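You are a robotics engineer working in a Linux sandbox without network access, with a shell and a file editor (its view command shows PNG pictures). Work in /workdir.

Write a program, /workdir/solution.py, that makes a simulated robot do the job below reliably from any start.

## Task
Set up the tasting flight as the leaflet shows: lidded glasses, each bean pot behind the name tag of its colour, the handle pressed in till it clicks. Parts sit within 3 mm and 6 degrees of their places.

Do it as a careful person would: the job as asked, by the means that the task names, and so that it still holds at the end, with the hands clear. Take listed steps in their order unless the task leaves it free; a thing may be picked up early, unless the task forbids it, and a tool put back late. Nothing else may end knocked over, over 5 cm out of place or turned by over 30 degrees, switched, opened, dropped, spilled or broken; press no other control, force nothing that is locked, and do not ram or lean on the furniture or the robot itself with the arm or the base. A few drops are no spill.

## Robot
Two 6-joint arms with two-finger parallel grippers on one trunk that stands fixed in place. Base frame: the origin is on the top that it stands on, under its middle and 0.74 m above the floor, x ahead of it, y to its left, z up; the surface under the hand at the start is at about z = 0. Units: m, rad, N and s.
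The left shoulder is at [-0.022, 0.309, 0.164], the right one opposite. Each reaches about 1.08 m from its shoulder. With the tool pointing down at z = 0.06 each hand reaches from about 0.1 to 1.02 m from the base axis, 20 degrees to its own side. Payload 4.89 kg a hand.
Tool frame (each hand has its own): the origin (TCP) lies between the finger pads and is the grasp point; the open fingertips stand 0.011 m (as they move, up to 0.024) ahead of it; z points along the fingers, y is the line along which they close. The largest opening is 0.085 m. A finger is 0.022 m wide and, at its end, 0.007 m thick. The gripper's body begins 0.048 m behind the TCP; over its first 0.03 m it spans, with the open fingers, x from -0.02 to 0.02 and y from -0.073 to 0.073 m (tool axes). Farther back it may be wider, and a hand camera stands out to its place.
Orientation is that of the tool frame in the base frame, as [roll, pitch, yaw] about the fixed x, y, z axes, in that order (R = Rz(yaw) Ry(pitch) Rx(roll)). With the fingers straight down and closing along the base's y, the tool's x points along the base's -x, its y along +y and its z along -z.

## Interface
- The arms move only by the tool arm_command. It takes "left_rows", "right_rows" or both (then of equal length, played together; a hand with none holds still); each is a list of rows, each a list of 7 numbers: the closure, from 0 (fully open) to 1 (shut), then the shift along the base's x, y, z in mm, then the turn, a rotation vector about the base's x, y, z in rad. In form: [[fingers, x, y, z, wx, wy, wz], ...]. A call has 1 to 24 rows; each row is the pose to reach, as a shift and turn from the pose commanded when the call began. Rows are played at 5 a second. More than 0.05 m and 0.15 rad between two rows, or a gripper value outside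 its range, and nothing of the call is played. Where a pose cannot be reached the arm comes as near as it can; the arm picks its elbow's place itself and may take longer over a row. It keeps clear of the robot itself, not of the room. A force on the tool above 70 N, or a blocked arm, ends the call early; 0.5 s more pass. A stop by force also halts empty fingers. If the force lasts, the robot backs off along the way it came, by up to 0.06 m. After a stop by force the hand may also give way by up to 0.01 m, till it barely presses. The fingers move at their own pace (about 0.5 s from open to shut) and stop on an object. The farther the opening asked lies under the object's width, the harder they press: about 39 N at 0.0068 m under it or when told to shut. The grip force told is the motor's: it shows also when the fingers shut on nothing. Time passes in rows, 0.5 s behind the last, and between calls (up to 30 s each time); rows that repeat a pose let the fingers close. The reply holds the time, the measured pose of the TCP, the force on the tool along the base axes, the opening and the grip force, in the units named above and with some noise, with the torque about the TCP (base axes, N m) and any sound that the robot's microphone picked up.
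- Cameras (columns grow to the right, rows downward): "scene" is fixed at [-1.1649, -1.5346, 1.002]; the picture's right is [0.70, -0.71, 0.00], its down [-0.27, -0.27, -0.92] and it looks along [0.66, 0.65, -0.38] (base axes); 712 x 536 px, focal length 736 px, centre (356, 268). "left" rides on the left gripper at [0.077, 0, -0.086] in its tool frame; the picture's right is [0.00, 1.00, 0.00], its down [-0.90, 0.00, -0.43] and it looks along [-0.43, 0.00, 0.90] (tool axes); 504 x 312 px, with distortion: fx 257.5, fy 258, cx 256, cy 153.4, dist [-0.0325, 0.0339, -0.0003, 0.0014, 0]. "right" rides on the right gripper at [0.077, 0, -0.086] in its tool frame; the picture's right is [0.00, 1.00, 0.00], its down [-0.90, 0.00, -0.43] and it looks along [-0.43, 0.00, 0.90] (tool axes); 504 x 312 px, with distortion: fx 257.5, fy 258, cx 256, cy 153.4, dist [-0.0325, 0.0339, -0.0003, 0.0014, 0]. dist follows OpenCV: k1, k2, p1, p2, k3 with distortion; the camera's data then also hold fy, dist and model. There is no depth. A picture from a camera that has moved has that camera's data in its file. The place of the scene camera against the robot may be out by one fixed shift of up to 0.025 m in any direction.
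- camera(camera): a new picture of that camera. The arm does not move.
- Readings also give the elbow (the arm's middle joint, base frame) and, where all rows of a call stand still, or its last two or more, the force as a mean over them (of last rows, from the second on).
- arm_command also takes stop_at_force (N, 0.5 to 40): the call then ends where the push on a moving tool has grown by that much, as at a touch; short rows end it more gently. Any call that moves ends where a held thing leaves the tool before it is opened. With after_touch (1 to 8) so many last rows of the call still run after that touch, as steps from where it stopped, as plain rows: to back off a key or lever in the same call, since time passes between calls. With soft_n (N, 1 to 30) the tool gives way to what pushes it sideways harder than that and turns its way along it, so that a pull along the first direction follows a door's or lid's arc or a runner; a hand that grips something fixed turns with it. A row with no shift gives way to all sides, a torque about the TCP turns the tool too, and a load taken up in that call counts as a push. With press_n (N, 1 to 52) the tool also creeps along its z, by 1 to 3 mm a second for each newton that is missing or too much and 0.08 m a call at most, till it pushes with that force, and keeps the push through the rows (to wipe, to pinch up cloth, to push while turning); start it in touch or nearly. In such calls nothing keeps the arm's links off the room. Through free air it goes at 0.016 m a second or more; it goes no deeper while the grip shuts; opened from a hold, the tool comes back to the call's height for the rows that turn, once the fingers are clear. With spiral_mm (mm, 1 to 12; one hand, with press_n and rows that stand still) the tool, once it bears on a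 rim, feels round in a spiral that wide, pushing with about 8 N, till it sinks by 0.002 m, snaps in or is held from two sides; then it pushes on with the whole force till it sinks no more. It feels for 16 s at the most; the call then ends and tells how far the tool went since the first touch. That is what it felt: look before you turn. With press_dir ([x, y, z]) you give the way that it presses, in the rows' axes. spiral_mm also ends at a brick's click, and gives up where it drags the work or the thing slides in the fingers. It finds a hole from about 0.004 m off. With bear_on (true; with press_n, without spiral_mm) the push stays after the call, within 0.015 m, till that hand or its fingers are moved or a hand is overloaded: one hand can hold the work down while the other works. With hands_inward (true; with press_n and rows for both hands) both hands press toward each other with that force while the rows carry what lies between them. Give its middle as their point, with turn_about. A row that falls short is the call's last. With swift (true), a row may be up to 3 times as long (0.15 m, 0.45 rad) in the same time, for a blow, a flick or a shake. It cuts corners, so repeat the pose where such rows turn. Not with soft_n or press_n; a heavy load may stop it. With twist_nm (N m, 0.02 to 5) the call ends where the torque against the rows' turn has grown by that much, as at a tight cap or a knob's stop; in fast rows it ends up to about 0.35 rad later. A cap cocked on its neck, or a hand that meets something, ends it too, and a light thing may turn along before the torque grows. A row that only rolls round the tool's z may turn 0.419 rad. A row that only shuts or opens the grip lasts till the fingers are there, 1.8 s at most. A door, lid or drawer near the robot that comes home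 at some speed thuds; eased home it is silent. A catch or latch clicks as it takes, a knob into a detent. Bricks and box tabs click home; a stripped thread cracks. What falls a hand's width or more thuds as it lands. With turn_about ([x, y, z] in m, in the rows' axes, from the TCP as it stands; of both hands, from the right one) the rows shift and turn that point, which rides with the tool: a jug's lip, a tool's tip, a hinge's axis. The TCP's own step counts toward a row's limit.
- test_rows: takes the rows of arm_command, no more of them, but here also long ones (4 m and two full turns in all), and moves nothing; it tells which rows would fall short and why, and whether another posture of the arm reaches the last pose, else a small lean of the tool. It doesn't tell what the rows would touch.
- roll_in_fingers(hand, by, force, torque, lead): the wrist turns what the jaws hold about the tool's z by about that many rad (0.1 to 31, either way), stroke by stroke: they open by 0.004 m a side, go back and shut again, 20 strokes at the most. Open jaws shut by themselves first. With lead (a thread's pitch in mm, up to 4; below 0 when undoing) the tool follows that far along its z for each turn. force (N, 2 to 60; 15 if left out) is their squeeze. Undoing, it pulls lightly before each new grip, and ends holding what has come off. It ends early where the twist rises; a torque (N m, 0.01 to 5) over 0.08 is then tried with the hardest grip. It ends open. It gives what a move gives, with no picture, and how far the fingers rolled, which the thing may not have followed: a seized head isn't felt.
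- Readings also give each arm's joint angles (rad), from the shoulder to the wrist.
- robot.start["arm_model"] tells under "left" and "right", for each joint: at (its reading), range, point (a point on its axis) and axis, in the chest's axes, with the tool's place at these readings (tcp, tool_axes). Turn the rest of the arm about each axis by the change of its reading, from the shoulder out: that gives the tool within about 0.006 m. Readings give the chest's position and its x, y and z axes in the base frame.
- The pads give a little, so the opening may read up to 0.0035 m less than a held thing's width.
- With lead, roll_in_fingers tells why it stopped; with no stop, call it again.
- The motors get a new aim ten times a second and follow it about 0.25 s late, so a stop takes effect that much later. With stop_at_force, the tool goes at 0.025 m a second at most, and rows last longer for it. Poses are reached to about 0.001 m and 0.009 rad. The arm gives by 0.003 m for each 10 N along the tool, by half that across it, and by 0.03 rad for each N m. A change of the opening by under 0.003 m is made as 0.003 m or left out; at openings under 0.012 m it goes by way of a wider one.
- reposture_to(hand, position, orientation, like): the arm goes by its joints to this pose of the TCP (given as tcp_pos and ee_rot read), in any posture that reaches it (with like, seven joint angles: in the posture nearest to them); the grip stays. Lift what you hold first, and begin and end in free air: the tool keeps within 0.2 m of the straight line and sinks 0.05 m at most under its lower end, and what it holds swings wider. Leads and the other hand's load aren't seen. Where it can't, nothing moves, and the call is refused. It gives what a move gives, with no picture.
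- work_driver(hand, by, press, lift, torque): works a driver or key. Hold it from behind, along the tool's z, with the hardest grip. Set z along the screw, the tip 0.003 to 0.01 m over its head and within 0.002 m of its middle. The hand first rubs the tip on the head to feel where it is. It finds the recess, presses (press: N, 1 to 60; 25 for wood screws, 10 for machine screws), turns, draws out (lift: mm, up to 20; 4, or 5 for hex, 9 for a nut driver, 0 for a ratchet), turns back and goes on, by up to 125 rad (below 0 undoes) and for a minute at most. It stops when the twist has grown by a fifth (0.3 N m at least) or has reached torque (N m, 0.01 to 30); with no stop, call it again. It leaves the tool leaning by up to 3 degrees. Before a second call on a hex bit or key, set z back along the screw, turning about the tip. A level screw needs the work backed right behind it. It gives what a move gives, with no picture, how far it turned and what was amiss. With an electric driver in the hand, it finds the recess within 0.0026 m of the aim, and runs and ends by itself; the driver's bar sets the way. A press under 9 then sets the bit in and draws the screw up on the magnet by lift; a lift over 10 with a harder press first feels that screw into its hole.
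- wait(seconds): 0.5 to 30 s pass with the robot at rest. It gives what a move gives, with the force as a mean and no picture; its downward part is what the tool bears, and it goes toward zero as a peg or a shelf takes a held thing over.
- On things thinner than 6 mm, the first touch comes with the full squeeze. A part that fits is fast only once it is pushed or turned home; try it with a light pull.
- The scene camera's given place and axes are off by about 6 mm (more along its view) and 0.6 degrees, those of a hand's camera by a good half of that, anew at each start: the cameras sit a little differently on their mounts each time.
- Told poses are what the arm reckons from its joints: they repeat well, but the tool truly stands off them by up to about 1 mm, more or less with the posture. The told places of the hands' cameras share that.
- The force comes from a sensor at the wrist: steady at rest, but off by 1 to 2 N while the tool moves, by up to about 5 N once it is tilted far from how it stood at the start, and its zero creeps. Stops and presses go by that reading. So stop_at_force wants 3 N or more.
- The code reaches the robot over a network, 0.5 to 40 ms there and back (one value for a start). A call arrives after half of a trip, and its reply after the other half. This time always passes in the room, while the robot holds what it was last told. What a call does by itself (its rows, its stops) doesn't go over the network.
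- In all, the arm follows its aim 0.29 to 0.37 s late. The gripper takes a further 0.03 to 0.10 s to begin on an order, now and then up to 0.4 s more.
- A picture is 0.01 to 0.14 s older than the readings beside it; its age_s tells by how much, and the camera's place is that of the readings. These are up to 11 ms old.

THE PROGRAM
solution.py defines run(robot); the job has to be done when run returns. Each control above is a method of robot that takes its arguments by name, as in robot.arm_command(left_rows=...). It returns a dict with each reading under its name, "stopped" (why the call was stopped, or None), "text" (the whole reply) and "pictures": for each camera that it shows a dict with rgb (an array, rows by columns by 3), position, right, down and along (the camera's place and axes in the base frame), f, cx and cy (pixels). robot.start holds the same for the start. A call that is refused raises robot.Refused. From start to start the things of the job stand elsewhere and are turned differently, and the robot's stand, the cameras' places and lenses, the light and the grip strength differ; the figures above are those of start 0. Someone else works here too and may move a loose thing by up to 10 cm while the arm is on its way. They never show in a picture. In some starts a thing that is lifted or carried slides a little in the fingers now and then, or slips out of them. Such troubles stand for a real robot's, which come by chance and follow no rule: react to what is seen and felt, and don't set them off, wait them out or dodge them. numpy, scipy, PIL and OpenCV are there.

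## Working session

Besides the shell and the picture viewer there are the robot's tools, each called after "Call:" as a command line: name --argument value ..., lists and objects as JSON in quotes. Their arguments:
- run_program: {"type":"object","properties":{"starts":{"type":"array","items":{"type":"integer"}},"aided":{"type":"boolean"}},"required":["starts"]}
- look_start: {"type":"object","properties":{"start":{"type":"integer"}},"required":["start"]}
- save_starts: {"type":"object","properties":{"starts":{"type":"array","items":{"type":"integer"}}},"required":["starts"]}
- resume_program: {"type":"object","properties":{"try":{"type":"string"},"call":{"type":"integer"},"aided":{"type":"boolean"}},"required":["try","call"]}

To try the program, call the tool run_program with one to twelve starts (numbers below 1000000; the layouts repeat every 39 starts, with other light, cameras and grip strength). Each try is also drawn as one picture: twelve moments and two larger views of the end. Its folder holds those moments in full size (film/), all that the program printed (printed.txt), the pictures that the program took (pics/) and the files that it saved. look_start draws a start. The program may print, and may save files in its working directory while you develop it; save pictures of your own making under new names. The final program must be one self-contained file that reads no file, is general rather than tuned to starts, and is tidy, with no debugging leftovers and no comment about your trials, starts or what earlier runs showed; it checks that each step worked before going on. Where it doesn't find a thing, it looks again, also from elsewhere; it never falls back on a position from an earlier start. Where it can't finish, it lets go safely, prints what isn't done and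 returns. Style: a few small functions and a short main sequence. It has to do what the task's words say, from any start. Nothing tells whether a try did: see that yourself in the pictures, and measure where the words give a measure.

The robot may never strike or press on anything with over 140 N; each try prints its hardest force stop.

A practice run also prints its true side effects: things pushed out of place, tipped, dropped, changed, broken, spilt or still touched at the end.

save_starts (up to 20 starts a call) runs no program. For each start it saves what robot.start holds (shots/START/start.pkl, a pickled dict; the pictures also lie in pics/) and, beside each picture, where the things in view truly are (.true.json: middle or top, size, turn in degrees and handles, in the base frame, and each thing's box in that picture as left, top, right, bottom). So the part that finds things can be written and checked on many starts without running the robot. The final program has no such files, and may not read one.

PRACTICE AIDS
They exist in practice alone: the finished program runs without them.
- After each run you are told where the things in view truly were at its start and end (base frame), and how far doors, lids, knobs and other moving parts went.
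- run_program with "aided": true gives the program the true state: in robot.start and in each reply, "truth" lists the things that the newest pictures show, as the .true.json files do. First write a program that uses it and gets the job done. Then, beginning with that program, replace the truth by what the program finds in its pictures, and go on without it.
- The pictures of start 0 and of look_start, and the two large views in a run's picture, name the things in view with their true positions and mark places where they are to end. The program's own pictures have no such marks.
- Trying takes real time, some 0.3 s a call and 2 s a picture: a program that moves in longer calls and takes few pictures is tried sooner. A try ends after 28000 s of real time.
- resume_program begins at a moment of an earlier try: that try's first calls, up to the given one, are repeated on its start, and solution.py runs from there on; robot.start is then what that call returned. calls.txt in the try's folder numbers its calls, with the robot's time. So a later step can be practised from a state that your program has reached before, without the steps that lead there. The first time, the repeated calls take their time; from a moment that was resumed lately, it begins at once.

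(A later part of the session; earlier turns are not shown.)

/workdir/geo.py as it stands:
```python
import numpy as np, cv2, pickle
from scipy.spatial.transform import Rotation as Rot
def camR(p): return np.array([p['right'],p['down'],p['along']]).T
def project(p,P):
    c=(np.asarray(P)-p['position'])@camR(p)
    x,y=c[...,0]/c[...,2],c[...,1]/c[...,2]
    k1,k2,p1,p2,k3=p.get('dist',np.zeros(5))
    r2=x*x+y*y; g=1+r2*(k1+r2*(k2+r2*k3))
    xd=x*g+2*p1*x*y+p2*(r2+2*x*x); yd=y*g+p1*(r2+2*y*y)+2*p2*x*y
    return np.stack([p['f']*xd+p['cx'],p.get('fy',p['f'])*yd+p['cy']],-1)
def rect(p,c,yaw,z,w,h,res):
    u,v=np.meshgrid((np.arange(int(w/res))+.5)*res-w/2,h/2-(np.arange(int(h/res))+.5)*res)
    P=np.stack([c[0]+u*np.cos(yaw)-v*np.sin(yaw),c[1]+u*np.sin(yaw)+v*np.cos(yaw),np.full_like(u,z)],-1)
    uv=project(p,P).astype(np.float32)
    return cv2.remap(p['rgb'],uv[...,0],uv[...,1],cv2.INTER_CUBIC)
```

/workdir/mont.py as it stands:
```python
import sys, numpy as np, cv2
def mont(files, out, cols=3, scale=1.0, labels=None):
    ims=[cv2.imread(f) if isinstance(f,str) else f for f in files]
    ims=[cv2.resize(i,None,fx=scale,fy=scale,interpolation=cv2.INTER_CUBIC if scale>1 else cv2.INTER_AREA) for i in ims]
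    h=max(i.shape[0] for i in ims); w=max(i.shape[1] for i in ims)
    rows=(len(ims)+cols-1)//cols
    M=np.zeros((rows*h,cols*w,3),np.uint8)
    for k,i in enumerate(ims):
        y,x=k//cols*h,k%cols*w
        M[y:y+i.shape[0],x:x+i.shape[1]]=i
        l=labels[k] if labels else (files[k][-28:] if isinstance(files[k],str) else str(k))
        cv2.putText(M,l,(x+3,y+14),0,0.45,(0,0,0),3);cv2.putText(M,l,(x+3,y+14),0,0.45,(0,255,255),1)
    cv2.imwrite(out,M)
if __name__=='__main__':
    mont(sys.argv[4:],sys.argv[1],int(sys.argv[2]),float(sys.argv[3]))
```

View /workdir/v/a.png

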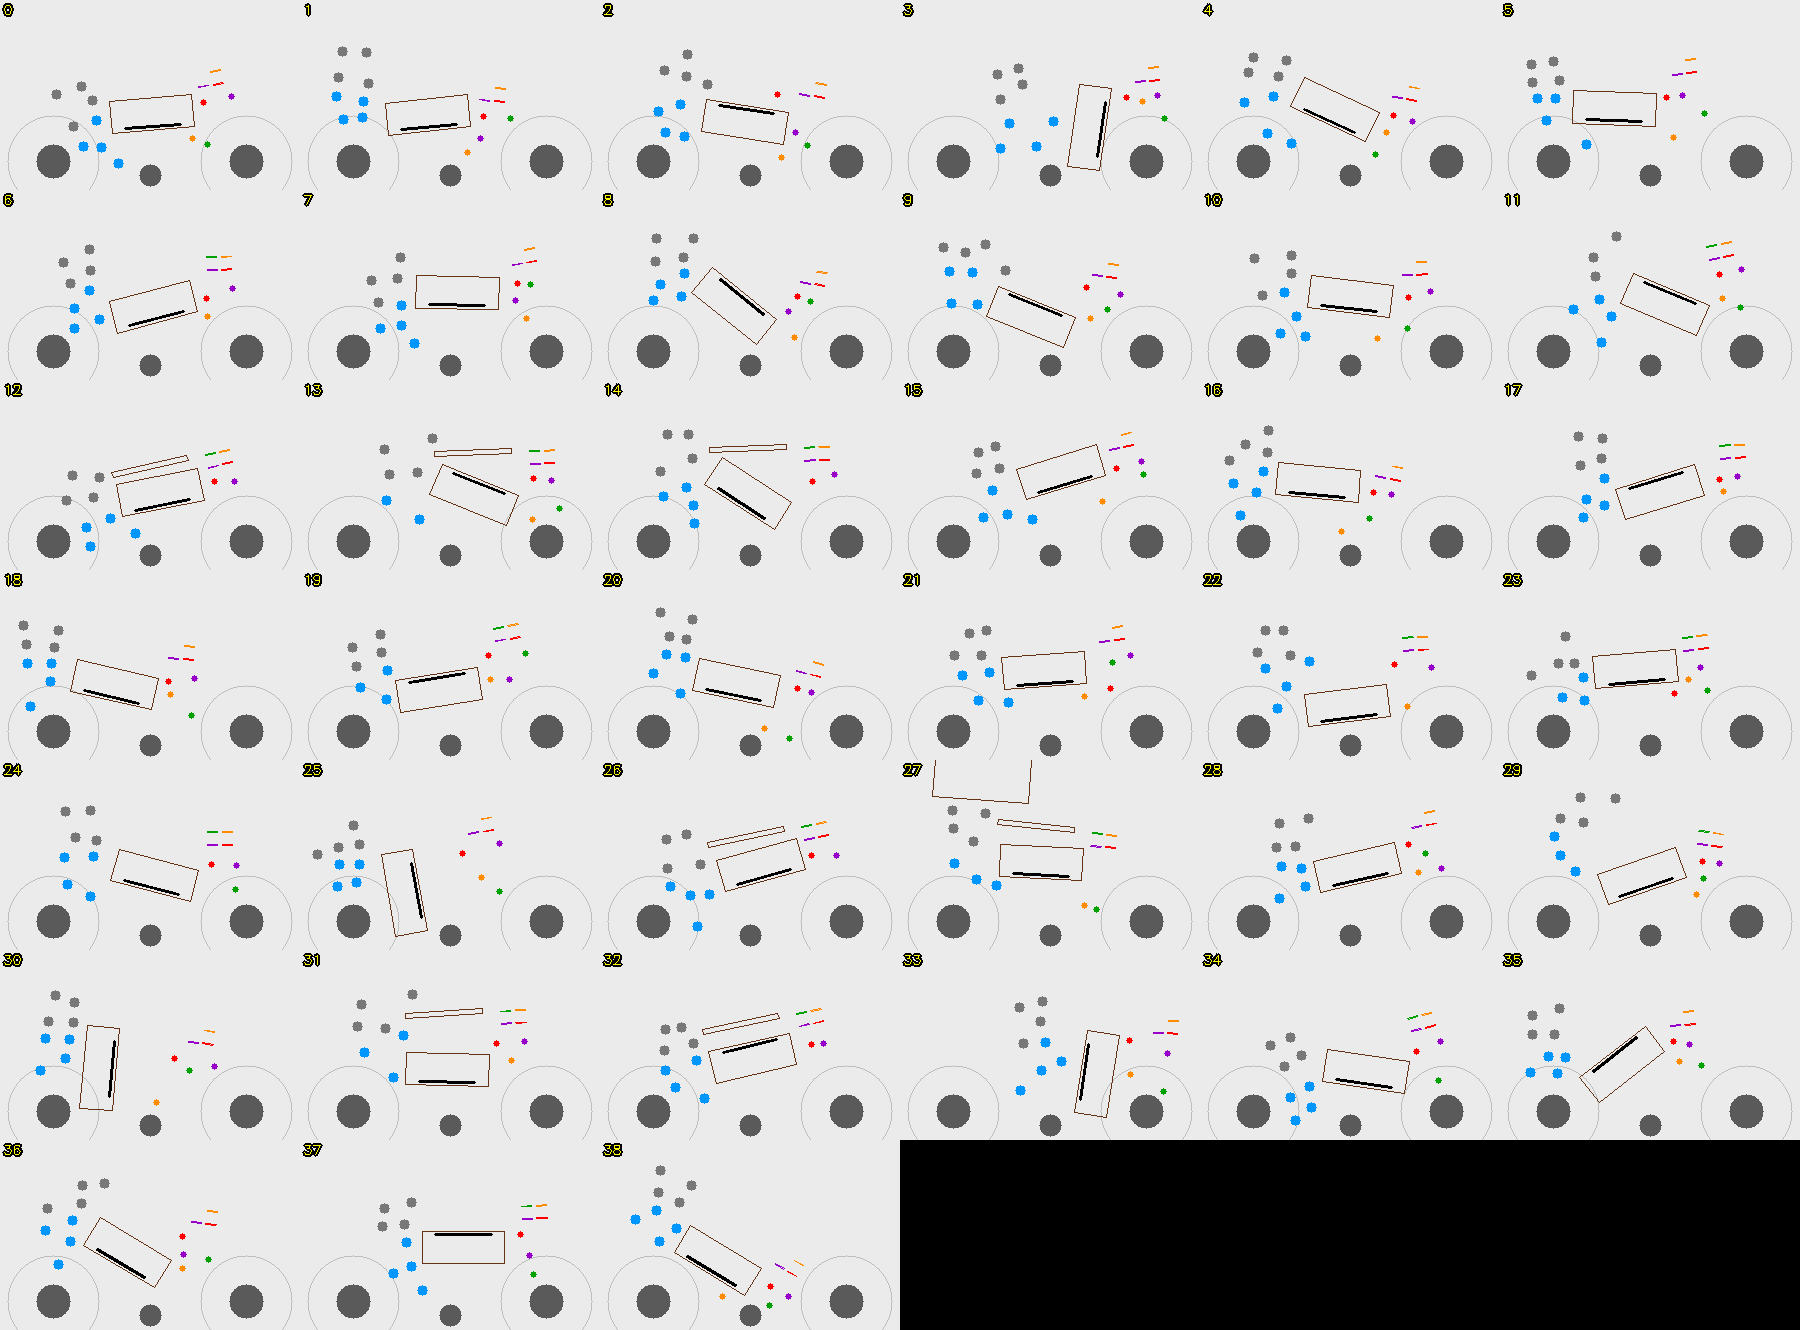

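```bash
cd /workdir; cat > devlib.py <<'E'
import numpy as np, pickle, time
from scipy.spatial.transform import Rotation as Rot
pi=np.pi
SIDE={'left':1,'right':-1}
def wrap(a): return (a+pi)%(2*pi)-pi
def down(yaw, tilt=0.0):
    return Rot.from_euler('z',yaw).as_matrix()@np.diag([1.,-1,-1])@Rot.from_euler('y',tilt).as_matrix()
def polar(h,q):
    x,y,z,yaw,tilt=q
    w=np.array([x,y,z])-0.2421*down(yaw,tilt)[:,2]-[0.06,0.42*SIDE[h],0]
    r=np.hypot(w[0],w[1]); b=np.arctan2(w[1],w[0])
    head=b+SIDE[h]*np.arcsin(min(1,0.134/r))
    return np.array([r,b,z,head+wrap(yaw-pi-head)+pi,tilt])
def unpolar(h,p):
    r,b,z,yaw,tilt=p
    xy=np.array([0.06+r*np.cos(b),0.42*SIDE[h]+r*np.sin(b)])+0.2421*down(yaw,tilt)[:2,2]
    return np.array([*xy,z,yaw,tilt])
class Dev:
    def __init__(s,robot):
        s.r=robot; s.last=robot.start; s.grip={'left':0.,'right':0.}; s.n=0; s.log=[]
        s.q={}
        for h in SIDE:
            p,R=s.pose(h); s.q[h]=np.array([*p,np.arctan2(R[0,1],-R[1,1]),np.arcsin(R[2,0])])
    def pose(s,h):
        return np.array(s.last[h+'_tcp_pos']),Rot.from_euler('xyz',s.last[h+'_ee_rot']).as_matrix()
    def play(s,h,Q,hold=1,quiet=True,**kw):
        Q=list(Q)+[Q[-1]]*hold
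        for k in range(0,len(Q),24):
            p0,R0=s.q[h][:3],down(*s.q[h][3:])
            rows=[[s.grip[h],*((q[:3]-p0)*1000),*Rot.from_matrix(down(*q[3:])@R0.T).as_rotvec()] for q in Q[k:k+24]]
            s.last=s.r.arm_command(**{h+'_rows':[list(map(float,r)) for r in rows]},**kw)
            s.q[h]=np.array(Q[k:k+24][-1])
            p1,R1=s.pose(h)
            if s.last['stopped'] or np.linalg.norm(p1-s.q[h][:3])>0.004:
                print('STOP/short',s.last['stopped'],np.round(p1-s.q[h][:3],4)); s.q[h]=np.array([*p1,np.arctan2(R1[0,1],-R1[1,1]),np.arcsin(R1[2,0])]); break
        if not quiet: print(h,'go',np.round(Q[-1],4),'err mm',np.round((p1-Q[-1][:3])*1000,1),'rot',np.round(Rot.from_matrix(R1@down(*Q[-1][3:]).T).as_rotvec(),4),'t',s.last['time'])
        return s.last
    def go(s,h,q,grip=None,**kw):
        if grip is not None: s.grip[h]=grip
        a,b=polar(h,s.q[h]),polar(h,q)
        for n in range(1,200):
            Q=np.array([unpolar(h,a+(b-a)*t) for t in np.linspace(0,1,n+1)])
            d=np.diff(Q,axis=0)
            if np.linalg.norm(d[:,:3],axis=1).max()<0.045 and np.linalg.norm(d[:,3:],axis=1).max()<0.135: break
        return s.play(h,Q[1:],**kw)
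    def line(s,h,q,step=0.03,grip=None,**kw):
        if grip is not None: s.grip[h]=grip
        a=s.q[h]; b=np.array(q,float); b[3]=a[3]+wrap(b[3]-a[3])
        n=int(max(1,np.ceil(np.linalg.norm(b[:3]-a[:3])/step),np.ceil(np.linalg.norm(b[3:]-a[3:])/0.13)))
        return s.play(h,[a+(b-a)*t for t in np.linspace(0,1,n+1)[1:]],**kw)
    def snap(s,h,tag=''):
        r=s.r.camera(camera=h)
        s.log.append(dict(tag=tag,hand=h,pic=r['pictures'][h],truth=r.get('truth'),q=s.q.get(h),last={k:v for k,v in s.last.items() if k!='pictures'}))
        return r
    def save(s,name='log.pkl'):
        pickle.dump(s.log,open(name,'wb'))
PARK={'left':[-0.05,0.80,0.33,pi+2.1,0],'right':[-0.05,-0.80,0.33,pi-2.1,0]}
E
cat devlib.py > solution.py; cat >> solution.py <<'E'
def run(robot):
    d=Dev(robot); t0=time.time()
    print(robot.start.get('truth'))
    d.go('right',PARK['right'],quiet=False)
    d.go('left',[0.33,0.2,0.3,pi-0.3,0],hold=0,quiet=False)
    for i in range(3):
        r=robot.wait(seconds=0.5); print(r['left_tcp_pos'],r['left_ee_rot'],r['left_ft_force'])
    d.go('left',[0.33,0.3,0.3,pi,0],hold=1,quiet=False)
    for i in range(3):
        r=robot.wait(seconds=0.5); print(r['left_tcp_pos'],r['left_ee_rot'],r['left_ft_force'])
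    for g in (0,0.25,0.5,0.75,1):
        d.line('left',d.q['left'],grip=g,hold=2); d.snap('left','grip'); print(g,d.last['left_grip_width'],d.last['left_grip_force'])
    d.line('left',d.q['left'],grip=0.3,hold=2)
    robot.camera(camera='scene')
    rng=np.random.default_rng(0); out=[]
    p0,R0=d.q['left'][:3],down(*d.q['left'][3:])
    print('t',time.time()-t0)
    for i in range(500):
        if i<330:
            r=rng.uniform(0.11,0.26); b=rng.uniform(-1.7,0.8); xy=[0.06+r*np.cos(b),0.42+r*np.sin(b)]
        else:
            r=rng.uniform(0.08,0.18); b=rng.uniform(-1.3,1.4); xy=[r*np.cos(b),r*np.sin(b)]
        q=np.array([*xy,rng.choice([0.04,0.06,0.14]),rng.uniform(-pi,pi),rng.choice([0,0,-0.3,0.3,-0.5,0.5])])
        a,b=polar('left',d.q['left']),polar('left',q)
        if b[0]<0.15: continue
        b2=b.copy(); b2[0]+=0.12
        Q=[unpolar('left',a+(b2-a)*t) for t in (0.33,0.66,1)]+[q]
        rows=[[0.3,*((x[:3]-p0)*1000),*Rot.from_matrix(down(*x[3:])@R0.T).as_rotvec()] for x in Q]
        try: t=robot.test_rows(left_rows=[list(map(float,r)) for r in rows])['text']
        except robot.Refused as e: t='REF '+str(e)
        out.append((q,t))
    pickle.dump(out,open('reach.pkl','wb'))
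    print('t',time.time()-t0, d.last['time'])
    d.go('left',PARK['left'],quiet=False)
    robot.camera(camera='scene')
    d.save()
E
```

```text
(no output)
```

Call:
run_program --starts '[0]'

```text
start 0: the program ran to its end; ended at 43 s after 440 calls; force stops 0; side effects: none; picture: runs/005_start0/film.png
truly, at the start (base frame, m): flight board middle [0.265, -0.008, 0.011], turned -85.0 degrees; tasting glass middle [0.051, 0.136, 0.03], turned -73.0 degrees; aroma lid middle [0.323, 0.249, 0.014], turned -71.0 degrees; red bean pot middle [0.314, -0.233, 0.016], turned 20.0 degrees; red name tag middle [0.397, -0.296, 0.023], turned -79.0 degrees; tasting glass middle [0.118, 0.209, 0.03], turned -98.0 degrees; aroma lid middle [0.211, 0.334, 0.014], turned -63.0 degrees; orange bean pot middle [0.159, -0.183, 0.016], turned -51.0 degrees; orange name tag middle [0.452, -0.286, 0.023], turned -79.0 degrees; tasting glass middle [0.123, 0.287, 0.03], turned -64.0 degrees; aroma lid middle [0.384, 0.299, 0.014], turned -79.0 degrees; purple bean pot middle [0.342, -0.353, 0.016], turned 13.0 degrees; purple name tag middle [0.385, -0.233, 0.023], turned -79.0 degrees; tasting glass middle [0.239, 0.232, 0.03], turned -67.0 degrees; aroma lid middle [0.352, 0.407, 0.014], turned -84.0 degrees; green bean pot middle [0.132, -0.251, 0.016], turned 64.0 degrees
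truly, at the end (base frame, m): flight board middle [0.265, -0.008, 0.011], turned -85.0 degrees; tasting glass middle [0.051, 0.136, 0.03], turned -73.0 degrees; aroma lid middle [0.323, 0.249, 0.014], turned -71.0 degrees; tasting glass middle [0.118, 0.209, 0.03], turned -98.0 degrees; aroma lid middle [0.211, 0.334, 0.014], turned -63.0 degrees; orange bean pot middle [0.159, -0.183, 0.016], turned -51.0 degrees; tasting glass middle [0.123, 0.287, 0.03], turned -64.0 degrees; aroma lid middle [0.384, 0.299, 0.014], turned -79.0 degrees; tasting glass middle [0.239, 0.232, 0.03], turned -67.0 degrees; aroma lid middle [0.352, 0.407, 0.014], turned -84.0 degrees; green bean pot middle [0.132, -0.251, 0.016], turned 64.0 degrees; carry handle middle [0.396, 0.042, 0.085], turned -79.0 degrees
None
right go [-0.05   -0.8     0.33    1.0416  0.    ] err mm [-0.5  0.5  0.2] rot [ 0.0003  0.0005 -0.0016] t 4.1
left go [0.33   0.2    0.3    2.8416 0.    ] err mm [-0.1  0.   0.2] rot [ 0.0009 -0.0024  0.0034] t 6.4
[0.3298, 0.1998, 0.3001] [3.138, 0.002, 2.845] [0.4, -0.2, -1.0]
[0.3298, 0.1998, 0.3001] [3.138, 0.002, 2.845] [0.8, -0.2, -0.9]
[0.3298, 0.1998, 0.3001] [3.138, 0.002, 2.845] [0.8, -0.2, -0.8]
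left go [0.33   0.3    0.3    3.1416 0.    ] err mm [-0.4  0.1  0.2] rot [ 0.0004  0.003  -0.0056] t 11.0
[0.3297, 0.3001, 0.3002] [-3.142, -0.003, 3.136] [0.3, -0.3, -0.2]
[0.3297, 0.3001, 0.3002] [-3.142, -0.003, 3.136] [0.3, -0.1, -0.4]
[0.3297, 0.3001, 0.3002] [-3.142, -0.003, 3.136] [0.5, 0.1, -0.1]
0 0.0851 0.1
0.25 0.0642 0.1
0.5 0.0426 0.1
0.75 0.0213 0.0
1 0.0 28.5
t 28.630536794662476
t 93.62321066856384 23.4
left go [-0.05    0.8     0.33    5.2416  0.    ] err mm [-0.4  0.   0.2] rot [-0.006  -0.0017  0.0016] t 42.5
```

```bash
cd /workdir; python3 -c "
import pickle,cv2,glob,collections,re
import numpy as np
from mont import mont
L=pickle.load(open('runs/005_start0/log.pkl','rb'))
ims=[l['pic']['rgb'][:,:,::-1].copy() for l in L]
sc=sorted(glob.glob('runs/005_start0/pics/*scene.png'))
mont(ims+[cv2.imread(sc[-1])[20:332,50:554]],'v/a.png',3,1.2)
R=pickle.load(open('runs/005_start0/reach.pkl','rb'))
c=collections.Counter(re.sub(r'[0-9]\.[0-9]+','#',t) for q,t in R)
for t,n in c.most_common(25): print(n,t)
"
```

```text
195 every row is in reach
32 left hand would fall short: row 4 (row 4: the arm would meet the robot's body; short by # m and # rad; no clear posture reaches the last pose from here; it does with the tool turned by [#, #, #] rad about the base axes)
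31 left hand would fall short: row 3, 4 (row 3: joint 6 at its end (1 is at the shoulder); short by # m and # rad; another posture of the arm reaches the last pose)
28 left hand would fall short: row 3, 4 (row 3: the arm would meet the robot's body; short by # m and # rad; another posture of the arm reaches the last pose)
21 left hand would fall short: row 4 (row 4: the arm would meet the robot's body; short by # m and # rad; no clear posture reaches the last pose from here; it does with the tool turned by [-#, #, #] rad about the base axes)
17 left hand would fall short: row 4 (row 4: the arm would meet the robot's body; short by # m and # rad; no clear posture reaches the last pose from here; it does with the tool turned by [-#, #, -#] rad about the base axes)
16 left hand would fall short: row 4 (row 4: the arm would meet the robot's body; short by # m and # rad; another posture of the arm reaches the last pose)
12 left hand would fall short: row 4 (row 4: the arm would meet the robot's body; short by # m and # rad; no clear posture reaches the last pose from here)
11 left hand would fall short: row 4 (row 4: the arm would meet the robot's body; short by # m and # rad; no clear posture reaches the last pose from here; it does with the tool turned by [#, #, -#] rad about the base axes)
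5 left hand would fall short: row 4 (row 4: the arm would meet the robot's body; short by # m and # rad; no clear posture reaches the last pose from here; it does with the tool turned by [#, -#, #] rad about the base axes)
4 left hand would fall short: row 4 (row 4: the arm would meet the robot's body; short by # m and # rad; no clear posture reaches the last pose from here; it does with the tool turned by [#, -#, -#] rad about the base axes)
4 left hand would fall short: row 3, 4 (row 3: the arm would meet the robot's body; short by # m and # rad; no clear posture reaches the last pose from here; it does with the tool turned by [-#, -#, #] rad about the base axes)
3 left hand would fall short: row 3, 4 (row 3: joint 6 at its end (1 is at the shoulder); short by # m and # rad; no clear posture reaches the last pose from here; it does with the tool turned by [#, #, #] rad about the base axes)
3 left hand would fall short: row 3, 4 (row 3: the arm would meet the robot's body; short by # m and # rad; no clear posture reaches the last pose from here)
3 left hand would fall short: row 3, 4 (row 3: joint 6 at its end (1 is at the shoulder); short by # m and # rad; no clear posture reaches the last pose from here; it does with the tool turned by [#, -#, -#] rad about the base axes)
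3 left hand would fall short: row 3, 4 (row 3: the arm would meet the robot's body; short by # m and # rad; no clear posture reaches the last pose from here; it does with the tool turned by [-#, #, -#] rad about the base axes)
3 left hand would fall short: row 3, 4 (row 3: the arm would meet the other arm; short by # m and # rad; another posture of the arm reaches the last pose)
3 left hand would fall short: row 3 (row 3: the arm would meet the robot's body; short by # m and # rad; another posture of the arm reaches the last pose)
2 left hand would fall short: row 4 (row 4: the arm would meet the robot's body; short by # m and # rad; no clear posture reaches the last pose from here; it does with the tool turned by [-#, -#, -#] rad about the base axes)
2 left hand would fall short: row 3, 4 (row 3: joint 6 at its end (1 is at the shoulder); short by # m and # rad; no clear posture reaches the last pose from here)
2 left hand would fall short: row 4 (row 4: joint 6 at its end (1 is at the shoulder); short by # m and # rad; no clear posture reaches the last pose from here)
2 left hand would fall short: row 4 (row 4: joint 6 at its end (1 is at the shoulder); short by # m and # rad; no clear posture reaches the last pose from here; it does with the tool turned by [#, #, #] rad about the base axes)
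2 left hand would fall short: row 3, 4 (row 3: the arm would meet the robot's body; short by # m and # rad; no clear posture reaches the last pose from here; it does with the tool turned by [#, -#, #] rad about the base axes)
2 left hand would fall short: row 3, 4 (row 3: the arm would meet the robot's body; short by # m and # rad; no clear posture reaches the last pose from here; it does with the tool turned by [#, #, #] rad about the base axes)
2 left hand would fall short: row 3, 4 (row 3: joint 6 at its end (1 is at the shoulder); short by # m and # rad; no clear posture reaches the last pose from here; it does with the tool turned by [-#, #, -#] rad about the base axes)
```

View /workdir/v/a.png

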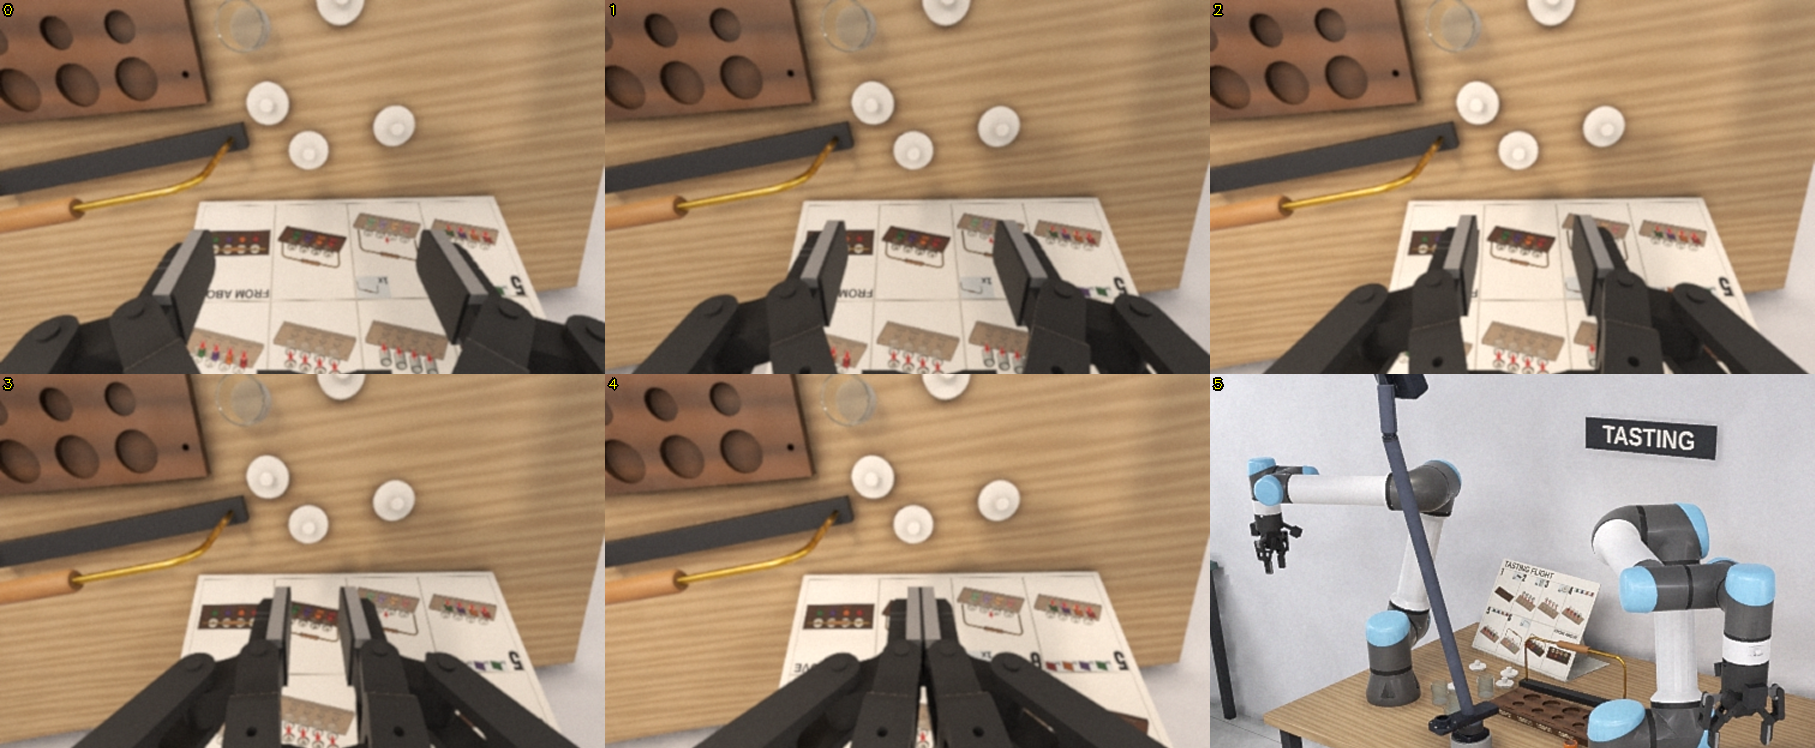

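```bash
cd /workdir; cat > reach.py <<'E'
from devlib import *
import re
R=pickle.load(open('runs/005_start0/reach.pkl','rb'))
def joints(h,q):
    s=SIDE[h]; Rm=down(q[3],q[4]); z=Rm[:,2]; B=np.array([.06,.42*s,.164])
    w3=q[:3]-.2421*z; d=w3-B; r=np.hypot(d[0],d[1]); head=np.arctan2(d[1],d[0])+s*np.arcsin(min(1,.134/r))
    e=np.array([np.cos(head),np.sin(head),0]); n=s*np.array([np.sin(head),-np.cos(head),0])
    a5=s*np.cross(n,-z)*-1; a5/=np.linalg.norm(a5); 
    if a5@e<0: a5=-a5
    w2=w3-.1*a5; u,v=(w2-B)@e,(w2-B)[2]; L=np.hypot(u,v)
    ang=np.arctan2(v,u)+np.arccos(np.clip((.425**2+L*L-.392**2)/(2*.425*L),-1,1))
    el=B+.425*(np.cos(ang)*e+np.sin(ang)*np.array([0,0,1]))
    tw=np.arctan2(np.cross(-a5,Rm[:,0])@-z,-a5@Rm[:,0])
    return dict(B=B,n=n,e=e,w3=w3,w2=w2,el=el,R=Rm,tw=tw,L=L,r=r,a5=a5)
def seg(P,a,b):
    t=np.clip((P-a)@(b-a)/((b-a)@(b-a)),0,1); return np.linalg.norm(P-a-t[:,None]*(b-a),axis=1).min()
if __name__=='__main__':
  np.set_printoptions(suppress=True,precision=3,linewidth=200)
  rows=[]
  for q,t in R:
    ok=t.startswith('every'); r4='short: row 4 ' in t
    if not(ok or r4): continue
    j=joints('left',q); Rm=j['R']
    if abs(j['tw'])>3: continue
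    body=np.array([q[:3]-Rm[:,2]*k for k in np.linspace(.07,.29,12)])
    fing=np.array([q[:3]+Rm@[0,y,z] for y,z in [(.035,.01),(-.035,.01),(.05,-.05),(-.05,-.05)]])
    cam=np.array([q[:3]+Rm@[.077,0,-.086]])
    f=[]
    for P in (body,fing,cam):
        f+= [seg(P,j['B']-[0,0,.164],j['B']),seg(P,j['B'],j['B']+.138*j['n']),seg(P,j['B']+.138*j['n'],j['el']+.138*j['n']),seg(P,np.array([0,0,0.]),np.array([-0.03,0,.3]))]
    rows.append([ok,*q,j['L'],*f])
  A=np.array(rows); pickle.dump(A,open('A.pkl','wb'))
  near=np.hypot(A[:,1],A[:,2])>0.19
  names=[a+'-'+b for a in('body','fing','cam') for b in('base','shoul','upper','mast')]
  O=A[A[:,0]==1]
  print('min ok',dict(zip(['L']+names,np.round(O[:,6:].min(0),3).tolist())))
  m=(A[:,6:]-O[:,6:].min(0)).min(1)
  print('unexplained failures')
  for a,mm in sorted(zip(A.tolist(),m),key=lambda x:-x[1]):
      if not a[0] and mm>0.004: print(np.array(a[1:]),round(mm,3))
E
python3 reach.py
```

```text
min ok {'L': 0.153, 'body-base': 0.161, 'body-shoul': 0.133, 'body-upper': 0.133, 'body-mast': 0.074, 'fing-base': 0.111, 'fing-shoul': 0.106, 'fing-upper': 0.106, 'fing-mast': 0.041, 'cam-base': 0.112, 'cam-shoul': 0.09, 'cam-upper': 0.099, 'cam-mast': 0.045}
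unexplained failures
[ 0.074 -0.13   0.04   2.826 -0.3    0.424  0.536  0.523  0.411  0.107  0.498  0.5    0.492  0.114  0.525  0.505  0.488  0.099] 0.032
[ 0.073 -0.1    0.04   0.312  0.5    0.46   0.53   0.531  0.448  0.121  0.48   0.483  0.473  0.073  0.513  0.513  0.491  0.145] 0.032
[ 0.114  0.101  0.06  -2.78  -0.3    0.252  0.328  0.318  0.32   0.102  0.278  0.273  0.28   0.137  0.356  0.322  0.322  0.074] 0.028
[0.063 0.073 0.06  2.814 0.3   0.295 0.354 0.316 0.316 0.116 0.306 0.282 0.282 0.067 0.334 0.269 0.269 0.095] 0.026
[ 0.069  0.043  0.06  -2.566  0.5    0.235  0.344  0.298  0.298  0.125  0.322  0.258  0.258  0.087  0.391  0.311  0.311  0.07 ] 0.026
[0.047 0.082 0.04  2.867 0.3   0.271 0.344 0.306 0.306 0.109 0.294 0.271 0.271 0.062 0.33  0.262 0.262 0.096] 0.021
[ 0.096 -0.019  0.04  -1.705  0.     0.34   0.44   0.419  0.387  0.108  0.432  0.403  0.403  0.056  0.516  0.489  0.487  0.136] 0.015
[0.059 0.055 0.06  2.815 0.3   0.311 0.372 0.335 0.335 0.103 0.323 0.299 0.3   0.054 0.352 0.29  0.29  0.077] 0.013
[ 0.088 -0.026  0.06   0.957  0.3    0.415  0.463  0.454  0.441  0.098  0.423  0.415  0.413  0.05   0.41   0.408  0.407  0.133] 0.009
[ 0.081  0.062  0.06  -2.153  0.     0.27   0.358  0.332  0.332  0.112  0.331  0.296  0.296  0.099  0.423  0.378  0.378  0.053] 0.008
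[0.045 0.087 0.14  1.687 0.5   0.413 0.368 0.348 0.347 0.082 0.324 0.304 0.304 0.06  0.319 0.301 0.29  0.132] 0.007
```

```bash
cd /workdir; python3 -c "
from geo import *
from mont import mont
ims=[]
for s in (0,11,13,18,14,32):
    p=pickle.load(open(f'shots/{s}/start.pkl','rb'))['pictures']['scene']
    c=project(p,np.array([0,0,0.08])); k=3
    im=cv2.resize(p['rgb'][:,:,::-1],None,fx=k,fy=k,interpolation=cv2.INTER_CUBIC)
    def L(P,col): cv2.polylines(im,[((project(p,np.array(P,float))+.5)*k).astype(np.int32)],False,col,1)
    a=np.linspace(0,6.3,30)
    for z in (0,0.04): L(np.c_[.05*np.cos(a),.05*np.sin(a),z+0*a],(0,255,0))
    L([[.06,.025,.09],[.06,-.025,.09],[-.08,-.025,.09],[-.08,.025,.09],[.06,.025,.09]],(0,0,255))
    L([[0,0,0],[0,0,.09],[-.2,0,.8]],(0,255,255))
    x,y=(c*k).astype(int); im=cv2.copyMakeBorder(im,400,400,400,400,0)
    ims.append(im[y+150:y+600,x+150:x+650])
mont(ims,'v/a.png',3,1)
"
```

```text
(no output)
```

View /workdir/v/a.png

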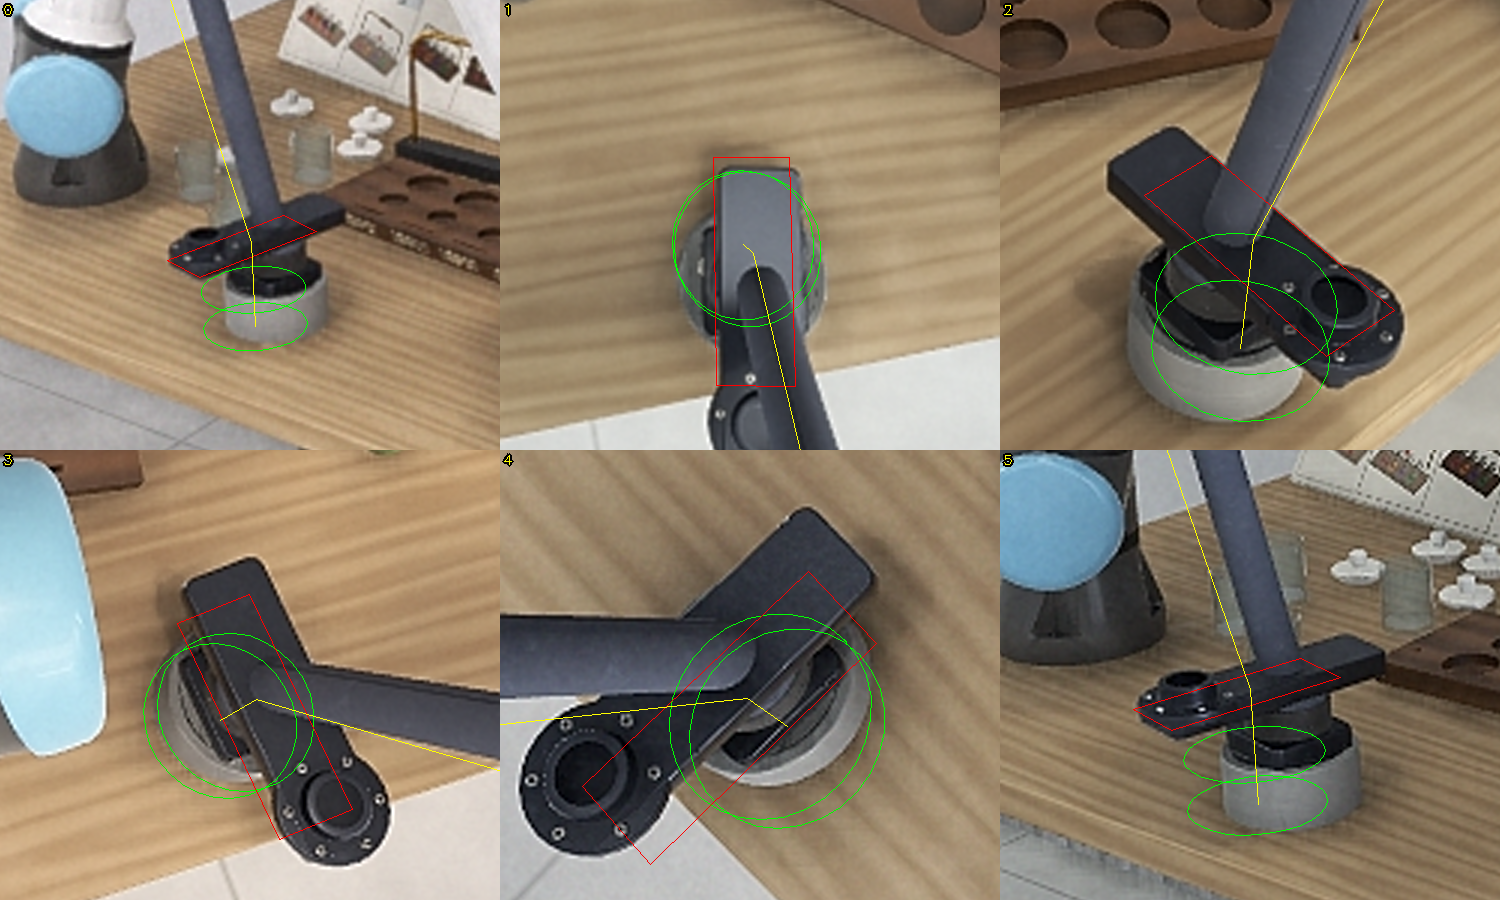

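```bash
cd /workdir; cat devlib.py > solution.py; cat >> solution.py <<'E'
def run(robot):
    d=Dev(robot)
    T={}
    def learn(tr):
        for t in (tr['things'] if isinstance(tr,dict) else tr): T.setdefault(t['name'],[]); (T[t['name']].append(t) if all(np.linalg.norm(np.subtract(t['centre'],u['centre']))>0.02 for u in T[t['name']]) else 0)
    learn(robot.start['truth'])
    d.go('right',[0.36,-0.15,0.3,pi,0]); learn(d.snap('right')['truth'])
    d.go('right',PARK['right'])
    d.go('left',[0.42,0.1,0.3,pi,0]); learn(d.snap('left')['truth'])
    print({k:len(v) for k,v in T.items()})
    # small corrections
    for dq in ([.0003,0,0,0,0],[.0003,0,0,0,0],[-.0003,0,0,0,0],[0,.0003,0,0,0],[0,0,0,.002,0],[0,0,0,.002,0],[0,0,0,.002,0],[0,0,0,-.002,0],[0,0,0,-.002,0],[0,0,0,0,.002],[0,0,0,0,.002],[0,0,0,0,-.002],[0,0,0,0,0],[0,0,0,0,0]):
        d.line('left',d.q['left']+dq,quiet=False)
    b=T['flight board'][0]; by=np.radians(-83.8); bc=np.array(b['centre'][:2])
    def seat(u,v): return bc+np.array([[np.cos(by),-np.sin(by)],[np.sin(by),np.cos(by)]])@[u,v]
    def info(h,s): 
        r=d.last; print(s,np.array(r[h+'_tcp_pos']),r[h+'_ft_force'],r[h+'_wrist_torque'],'w',r[h+'_grip_width'],r[h+'_grip_force'],'t',r['time'],r['stopped'],{k:v for k,v in r.items() if not k.startswith(('left','right','chest','text','time','stopped','pictures','truth'))})
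    def sync(h):
        p,R=d.pose(h); d.q[h]=np.array([*p,*d.q[h][3:]])
    def transfer(h,name,xy,yaw,zg,w,to,yaw2,zseat,depth,off=(0,0),hz=0.15,hold=None):
        op=1-(w+0.016)/0.085
        d.go(h,[*d.q[h][:2],max(hz,d.q[h][2]),*d.q[h][3:]]); d.go(h,[*xy,max(hz,d.q[h][2]),yaw,0],grip=op)
        d.line(h,[*xy,zg+0.07,yaw,0]); d.snap(h,name+' hover')
        d.line(h,[*xy,zg,yaw,0]); d.line(h,d.q[h],grip=1-max(0,w-0.008)/0.085,hold=3); info(h,name+' grip')
        d.line(h,[*xy,hz,yaw,0]); info(h,' lift')
        to=np.array(to)+off
        d.go(h,[*to,hz,yaw2,0]); d.line(h,[*to,zseat+depth+0.005,yaw2,0]); info(h,' over'); d.snap(h,name+' held')
        d.line(h,[*to,zseat-0.003,yaw2,0],step=0.002,stop_at_force=5); info(h,' down'); sync(h)
        if d.q[h][2]>zseat+0.003 or name=='handle':
            d.last=robot.arm_command(**{h+'_rows':[[d.grip[h],0,0,0,0,0,0]]*3},press_n=35 if name=='handle' else 8,spiral_mm=4); info(h,' spiral'); sync(h)
            print(d.last['text'].split('\n')[0:1],d.last['text'].split('\n')[-3:])
        d.line(h,d.q[h],grip=1-(w+0.008)/0.085,hold=2); d.line(h,d.q[h]+[0,0,0.07,0,0]); info(h,' off'); 
        r=d.snap(h,name+' placed'); tr=r['truth']
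        print([(t['name'],t['centre'],t['tilt']) for t in (tr['things'] if isinstance(tr,dict) else tr) if np.linalg.norm(np.array(t['centre'][:2])-to)<0.02])
    U=[-.105,-.035,.035,.105]
    for i,t in enumerate(T['tasting glass'][:4]): transfer('left','glass',t['centre'][:2],pi-0.8,0.055,0.048,seat(U[i],.036),by-pi/2-0.8,0.067,0.010,off=[(0,0),(0.001,0),(0,0.002),(0,0)][i])
    for i,t in enumerate(T['aroma lid'][:4]): transfer('left','lid',t['centre'][:2],pi,0.038,0.016,seat(U[i],.036),by-pi/2,0.038+0.072-0.008,0.008,off=[(0,0),(0.001,0),(0,0.002),(0,0)][i],hz=0.22)
    d.go('left',[0.3,0.1,0.3,pi,0]); d.go('left',PARK['left'])
    for i,c in enumerate(['red','orange','purple','green']): transfer('right','pot',T[c+' bean pot'][0]['centre'][:2],pi if c!='orange' else 0.9,0.038,0.032,seat(U[i],-.018),by-pi/2,0.05,0.010,hz=0.17)
    for i,c in enumerate(['red','orange','purple','green']):
        t=T[c+' name tag'][0]; transfer('right','tag',t['centre'][:2],np.radians(t['yaw']),0.05,0.004,seat(U[i],-.054),by,0.059,0.010,hz=0.17)
    t=T['carry handle'][0]; print(t)
    transfer('right','handle',t['centre'][:2],np.radians(t['yaw']),0.162,0.022,seat(0,.036),by,0.162,0.018,hz=0.28)
    robot.camera(camera='scene')
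    d.save()
E
```

```text
(no output)
```

Call:
run_program --starts '[1]' --aided true

```text
start 1: the program crashed; ended at 399 s after 246 calls; force stops 3, the hardest at 92 N; side effects: none; picture: runs/006_start1/film.png
truly, at the start (base frame, m): flight board middle [0.262, 0.096, 0.011], turned -84.0 degrees; tasting glass middle [0.249, 0.382, 0.03], turned -89.0 degrees; aroma lid middle [0.396, 0.354, 0.014], turned -111.0 degrees; red bean pot middle [0.255, -0.146, 0.016], turned -92.0 degrees; red name tag middle [0.319, -0.214, 0.023], turned -96.0 degrees; tasting glass middle [0.243, 0.464, 0.03], turned -110.0 degrees; aroma lid middle [0.423, 0.486, 0.014], turned -106.0 degrees; orange bean pot middle [0.097, -0.077, 0.016], turned -33.0 degrees; orange name tag middle [0.375, -0.22, 0.023], turned -96.0 degrees; tasting glass middle [0.32, 0.378, 0.03], turned -100.0 degrees; aroma lid middle [0.534, 0.365, 0.014], turned -98.0 degrees; purple bean pot middle [0.159, -0.134, 0.016], turned -29.0 degrees; purple name tag middle [0.326, -0.151, 0.023], turned -96.0 degrees; tasting glass middle [0.341, 0.492, 0.03], turned -82.0 degrees; aroma lid middle [0.536, 0.467, 0.014], turned -81.0 degrees; green bean pot middle [0.246, -0.262, 0.016], turned 72.0 degrees
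truly, at the end (base frame, m): flight board middle [0.261, 0.097, 0.011], turned -84.0 degrees; tasting glass middle [0.249, 0.382, 0.03], turned -89.0 degrees; aroma lid middle [0.285, 0.206, 0.029], turned -109.0 degrees; red bean pot middle [0.232, 0.199, 0.029], turned -87.0 degrees; red name tag middle [0.196, 0.195, 0.03], turned -84.0 degrees; tasting glass middle [0.243, 0.464, 0.03], turned -110.0 degrees; aroma lid middle [0.298, 0.136, 0.029], turned -95.0 degrees; orange bean pot middle [0.24, 0.129, 0.029], turned 103.0 degrees; orange name tag middle [0.203, 0.126, 0.03], turned -84.0 degrees; tasting glass middle [0.301, 0.066, 0.042], turned -90.0 degrees; aroma lid middle [0.301, 0.067, 0.079], turned -91.0 degrees; purple bean pot middle [0.247, 0.059, 0.029], turned -23.0 degrees; purple name tag middle [0.211, 0.055, 0.03], turned -84.0 degrees; tasting glass middle [0.383, 0.294, 0.03], turned -33.0 degrees; aroma lid middle [0.571, 0.512, 0.014], turned -79.0 degrees; green bean pot middle [0.255, -0.01, 0.029], turned 79.0 degrees
so far: 3, the hardest at 92 N', 'stopped in row 3 (right hand): it sank and bears again, or is held from two sides; the commanded pose is now the measured one']
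 off [0.2034 0.1268 0.1269] [0.1, 0.3, -0.5] [-0.03, 0.02, -0.02] w 0.0119 0.1 t 376.5 None {'stops so far': '3, the hardest at 92 N'}
[('orange name tag', [0.203, 0.126, 0.03], 0)]
tag grip [ 0.3263 -0.1508  0.0499] [-2.1, 0.1, -0.2] [0.02, 0.1, -0.05] w 0.0041 26.6 t 384.5 None {'stops so far': '3, the hardest at 92 N'}
 lift [ 0.3267 -0.1508  0.17  ] [-0.1, 0.1, -0.7] [-0.03, -0.02, -0.02] w 0.0041 26.1 t 386.4 None {'stops so far': '3, the hardest at 92 N'}
 over [0.213  0.0557 0.0736] [-0.1, -0.2, 0.0] [0.02, -0.01, 0.0] w 0.0041 26.0 t 390.1 None {'stops so far': '3, the hardest at 92 N'}
STOP/short stopped in row 5 (right hand): the force on the tool changed by as much as was asked; the commanded pose now lies on the row's line, as far along as the tool got [0.0009 0.0004 0.0129]
 down [0.213  0.0558 0.0689] [-0.2, 0.4, 0.9] [0.02, -0.03, 0.0] w 0.0041 25.9 t 391.7 stopped in row 5 (right hand): the force on the tool changed by as much as was asked; the commanded pose now lies on the row's line, as far along as the tool got {'stops so far': '3, the hardest at 92 N'}
 spiral [0.2114 0.0554 0.0569] [-0.5, 0.1, 0.8] [-0.03, -0.06, 0.0] w 0.0041 25.8 t 396.5 stopped in row 3 (right hand): it sank and bears again, or is held from two sides; the commanded pose is now the measured one {'the right tool went since the first touch': [-0.0018, -0.0003, -0.012], 'stops so far': '3, the hardest at 92 N'}
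['time: 396.5'] ['chest axes: [[1.0, 0.0, 0.0], [0.0, 1.0, 0.0], [0.0, 0.0, 1.0]]', 'stops so far: 3, the hardest at 92 N', 'stopped in row 3 (right hand): it sank and bears again, or is held from two sides; the commanded pose is now the measured one']
 off [0.2113 0.055  0.1265] [-0.4, 0.1, -0.4] [-0.01, -0.05, -0.02] w 0.0119 0.0 t 399.5 None {'stops so far': '3, the hardest at 92 N'}
[('purple name tag', [0.211, 0.055, 0.03], 0)]
Traceback (most recent call last):
  File "solution.py", line 98, in run
    t=T[c+' name tag'][0]; transfer('right','tag',t['centre'][:2],np.radians(t['yaw']),0.05,0.004,seat(U[i],-.054),by,0.059,0.010,hz=0.17)
      ~^^^^^^^^^^^^^^^
KeyError: 'green name tag'
```

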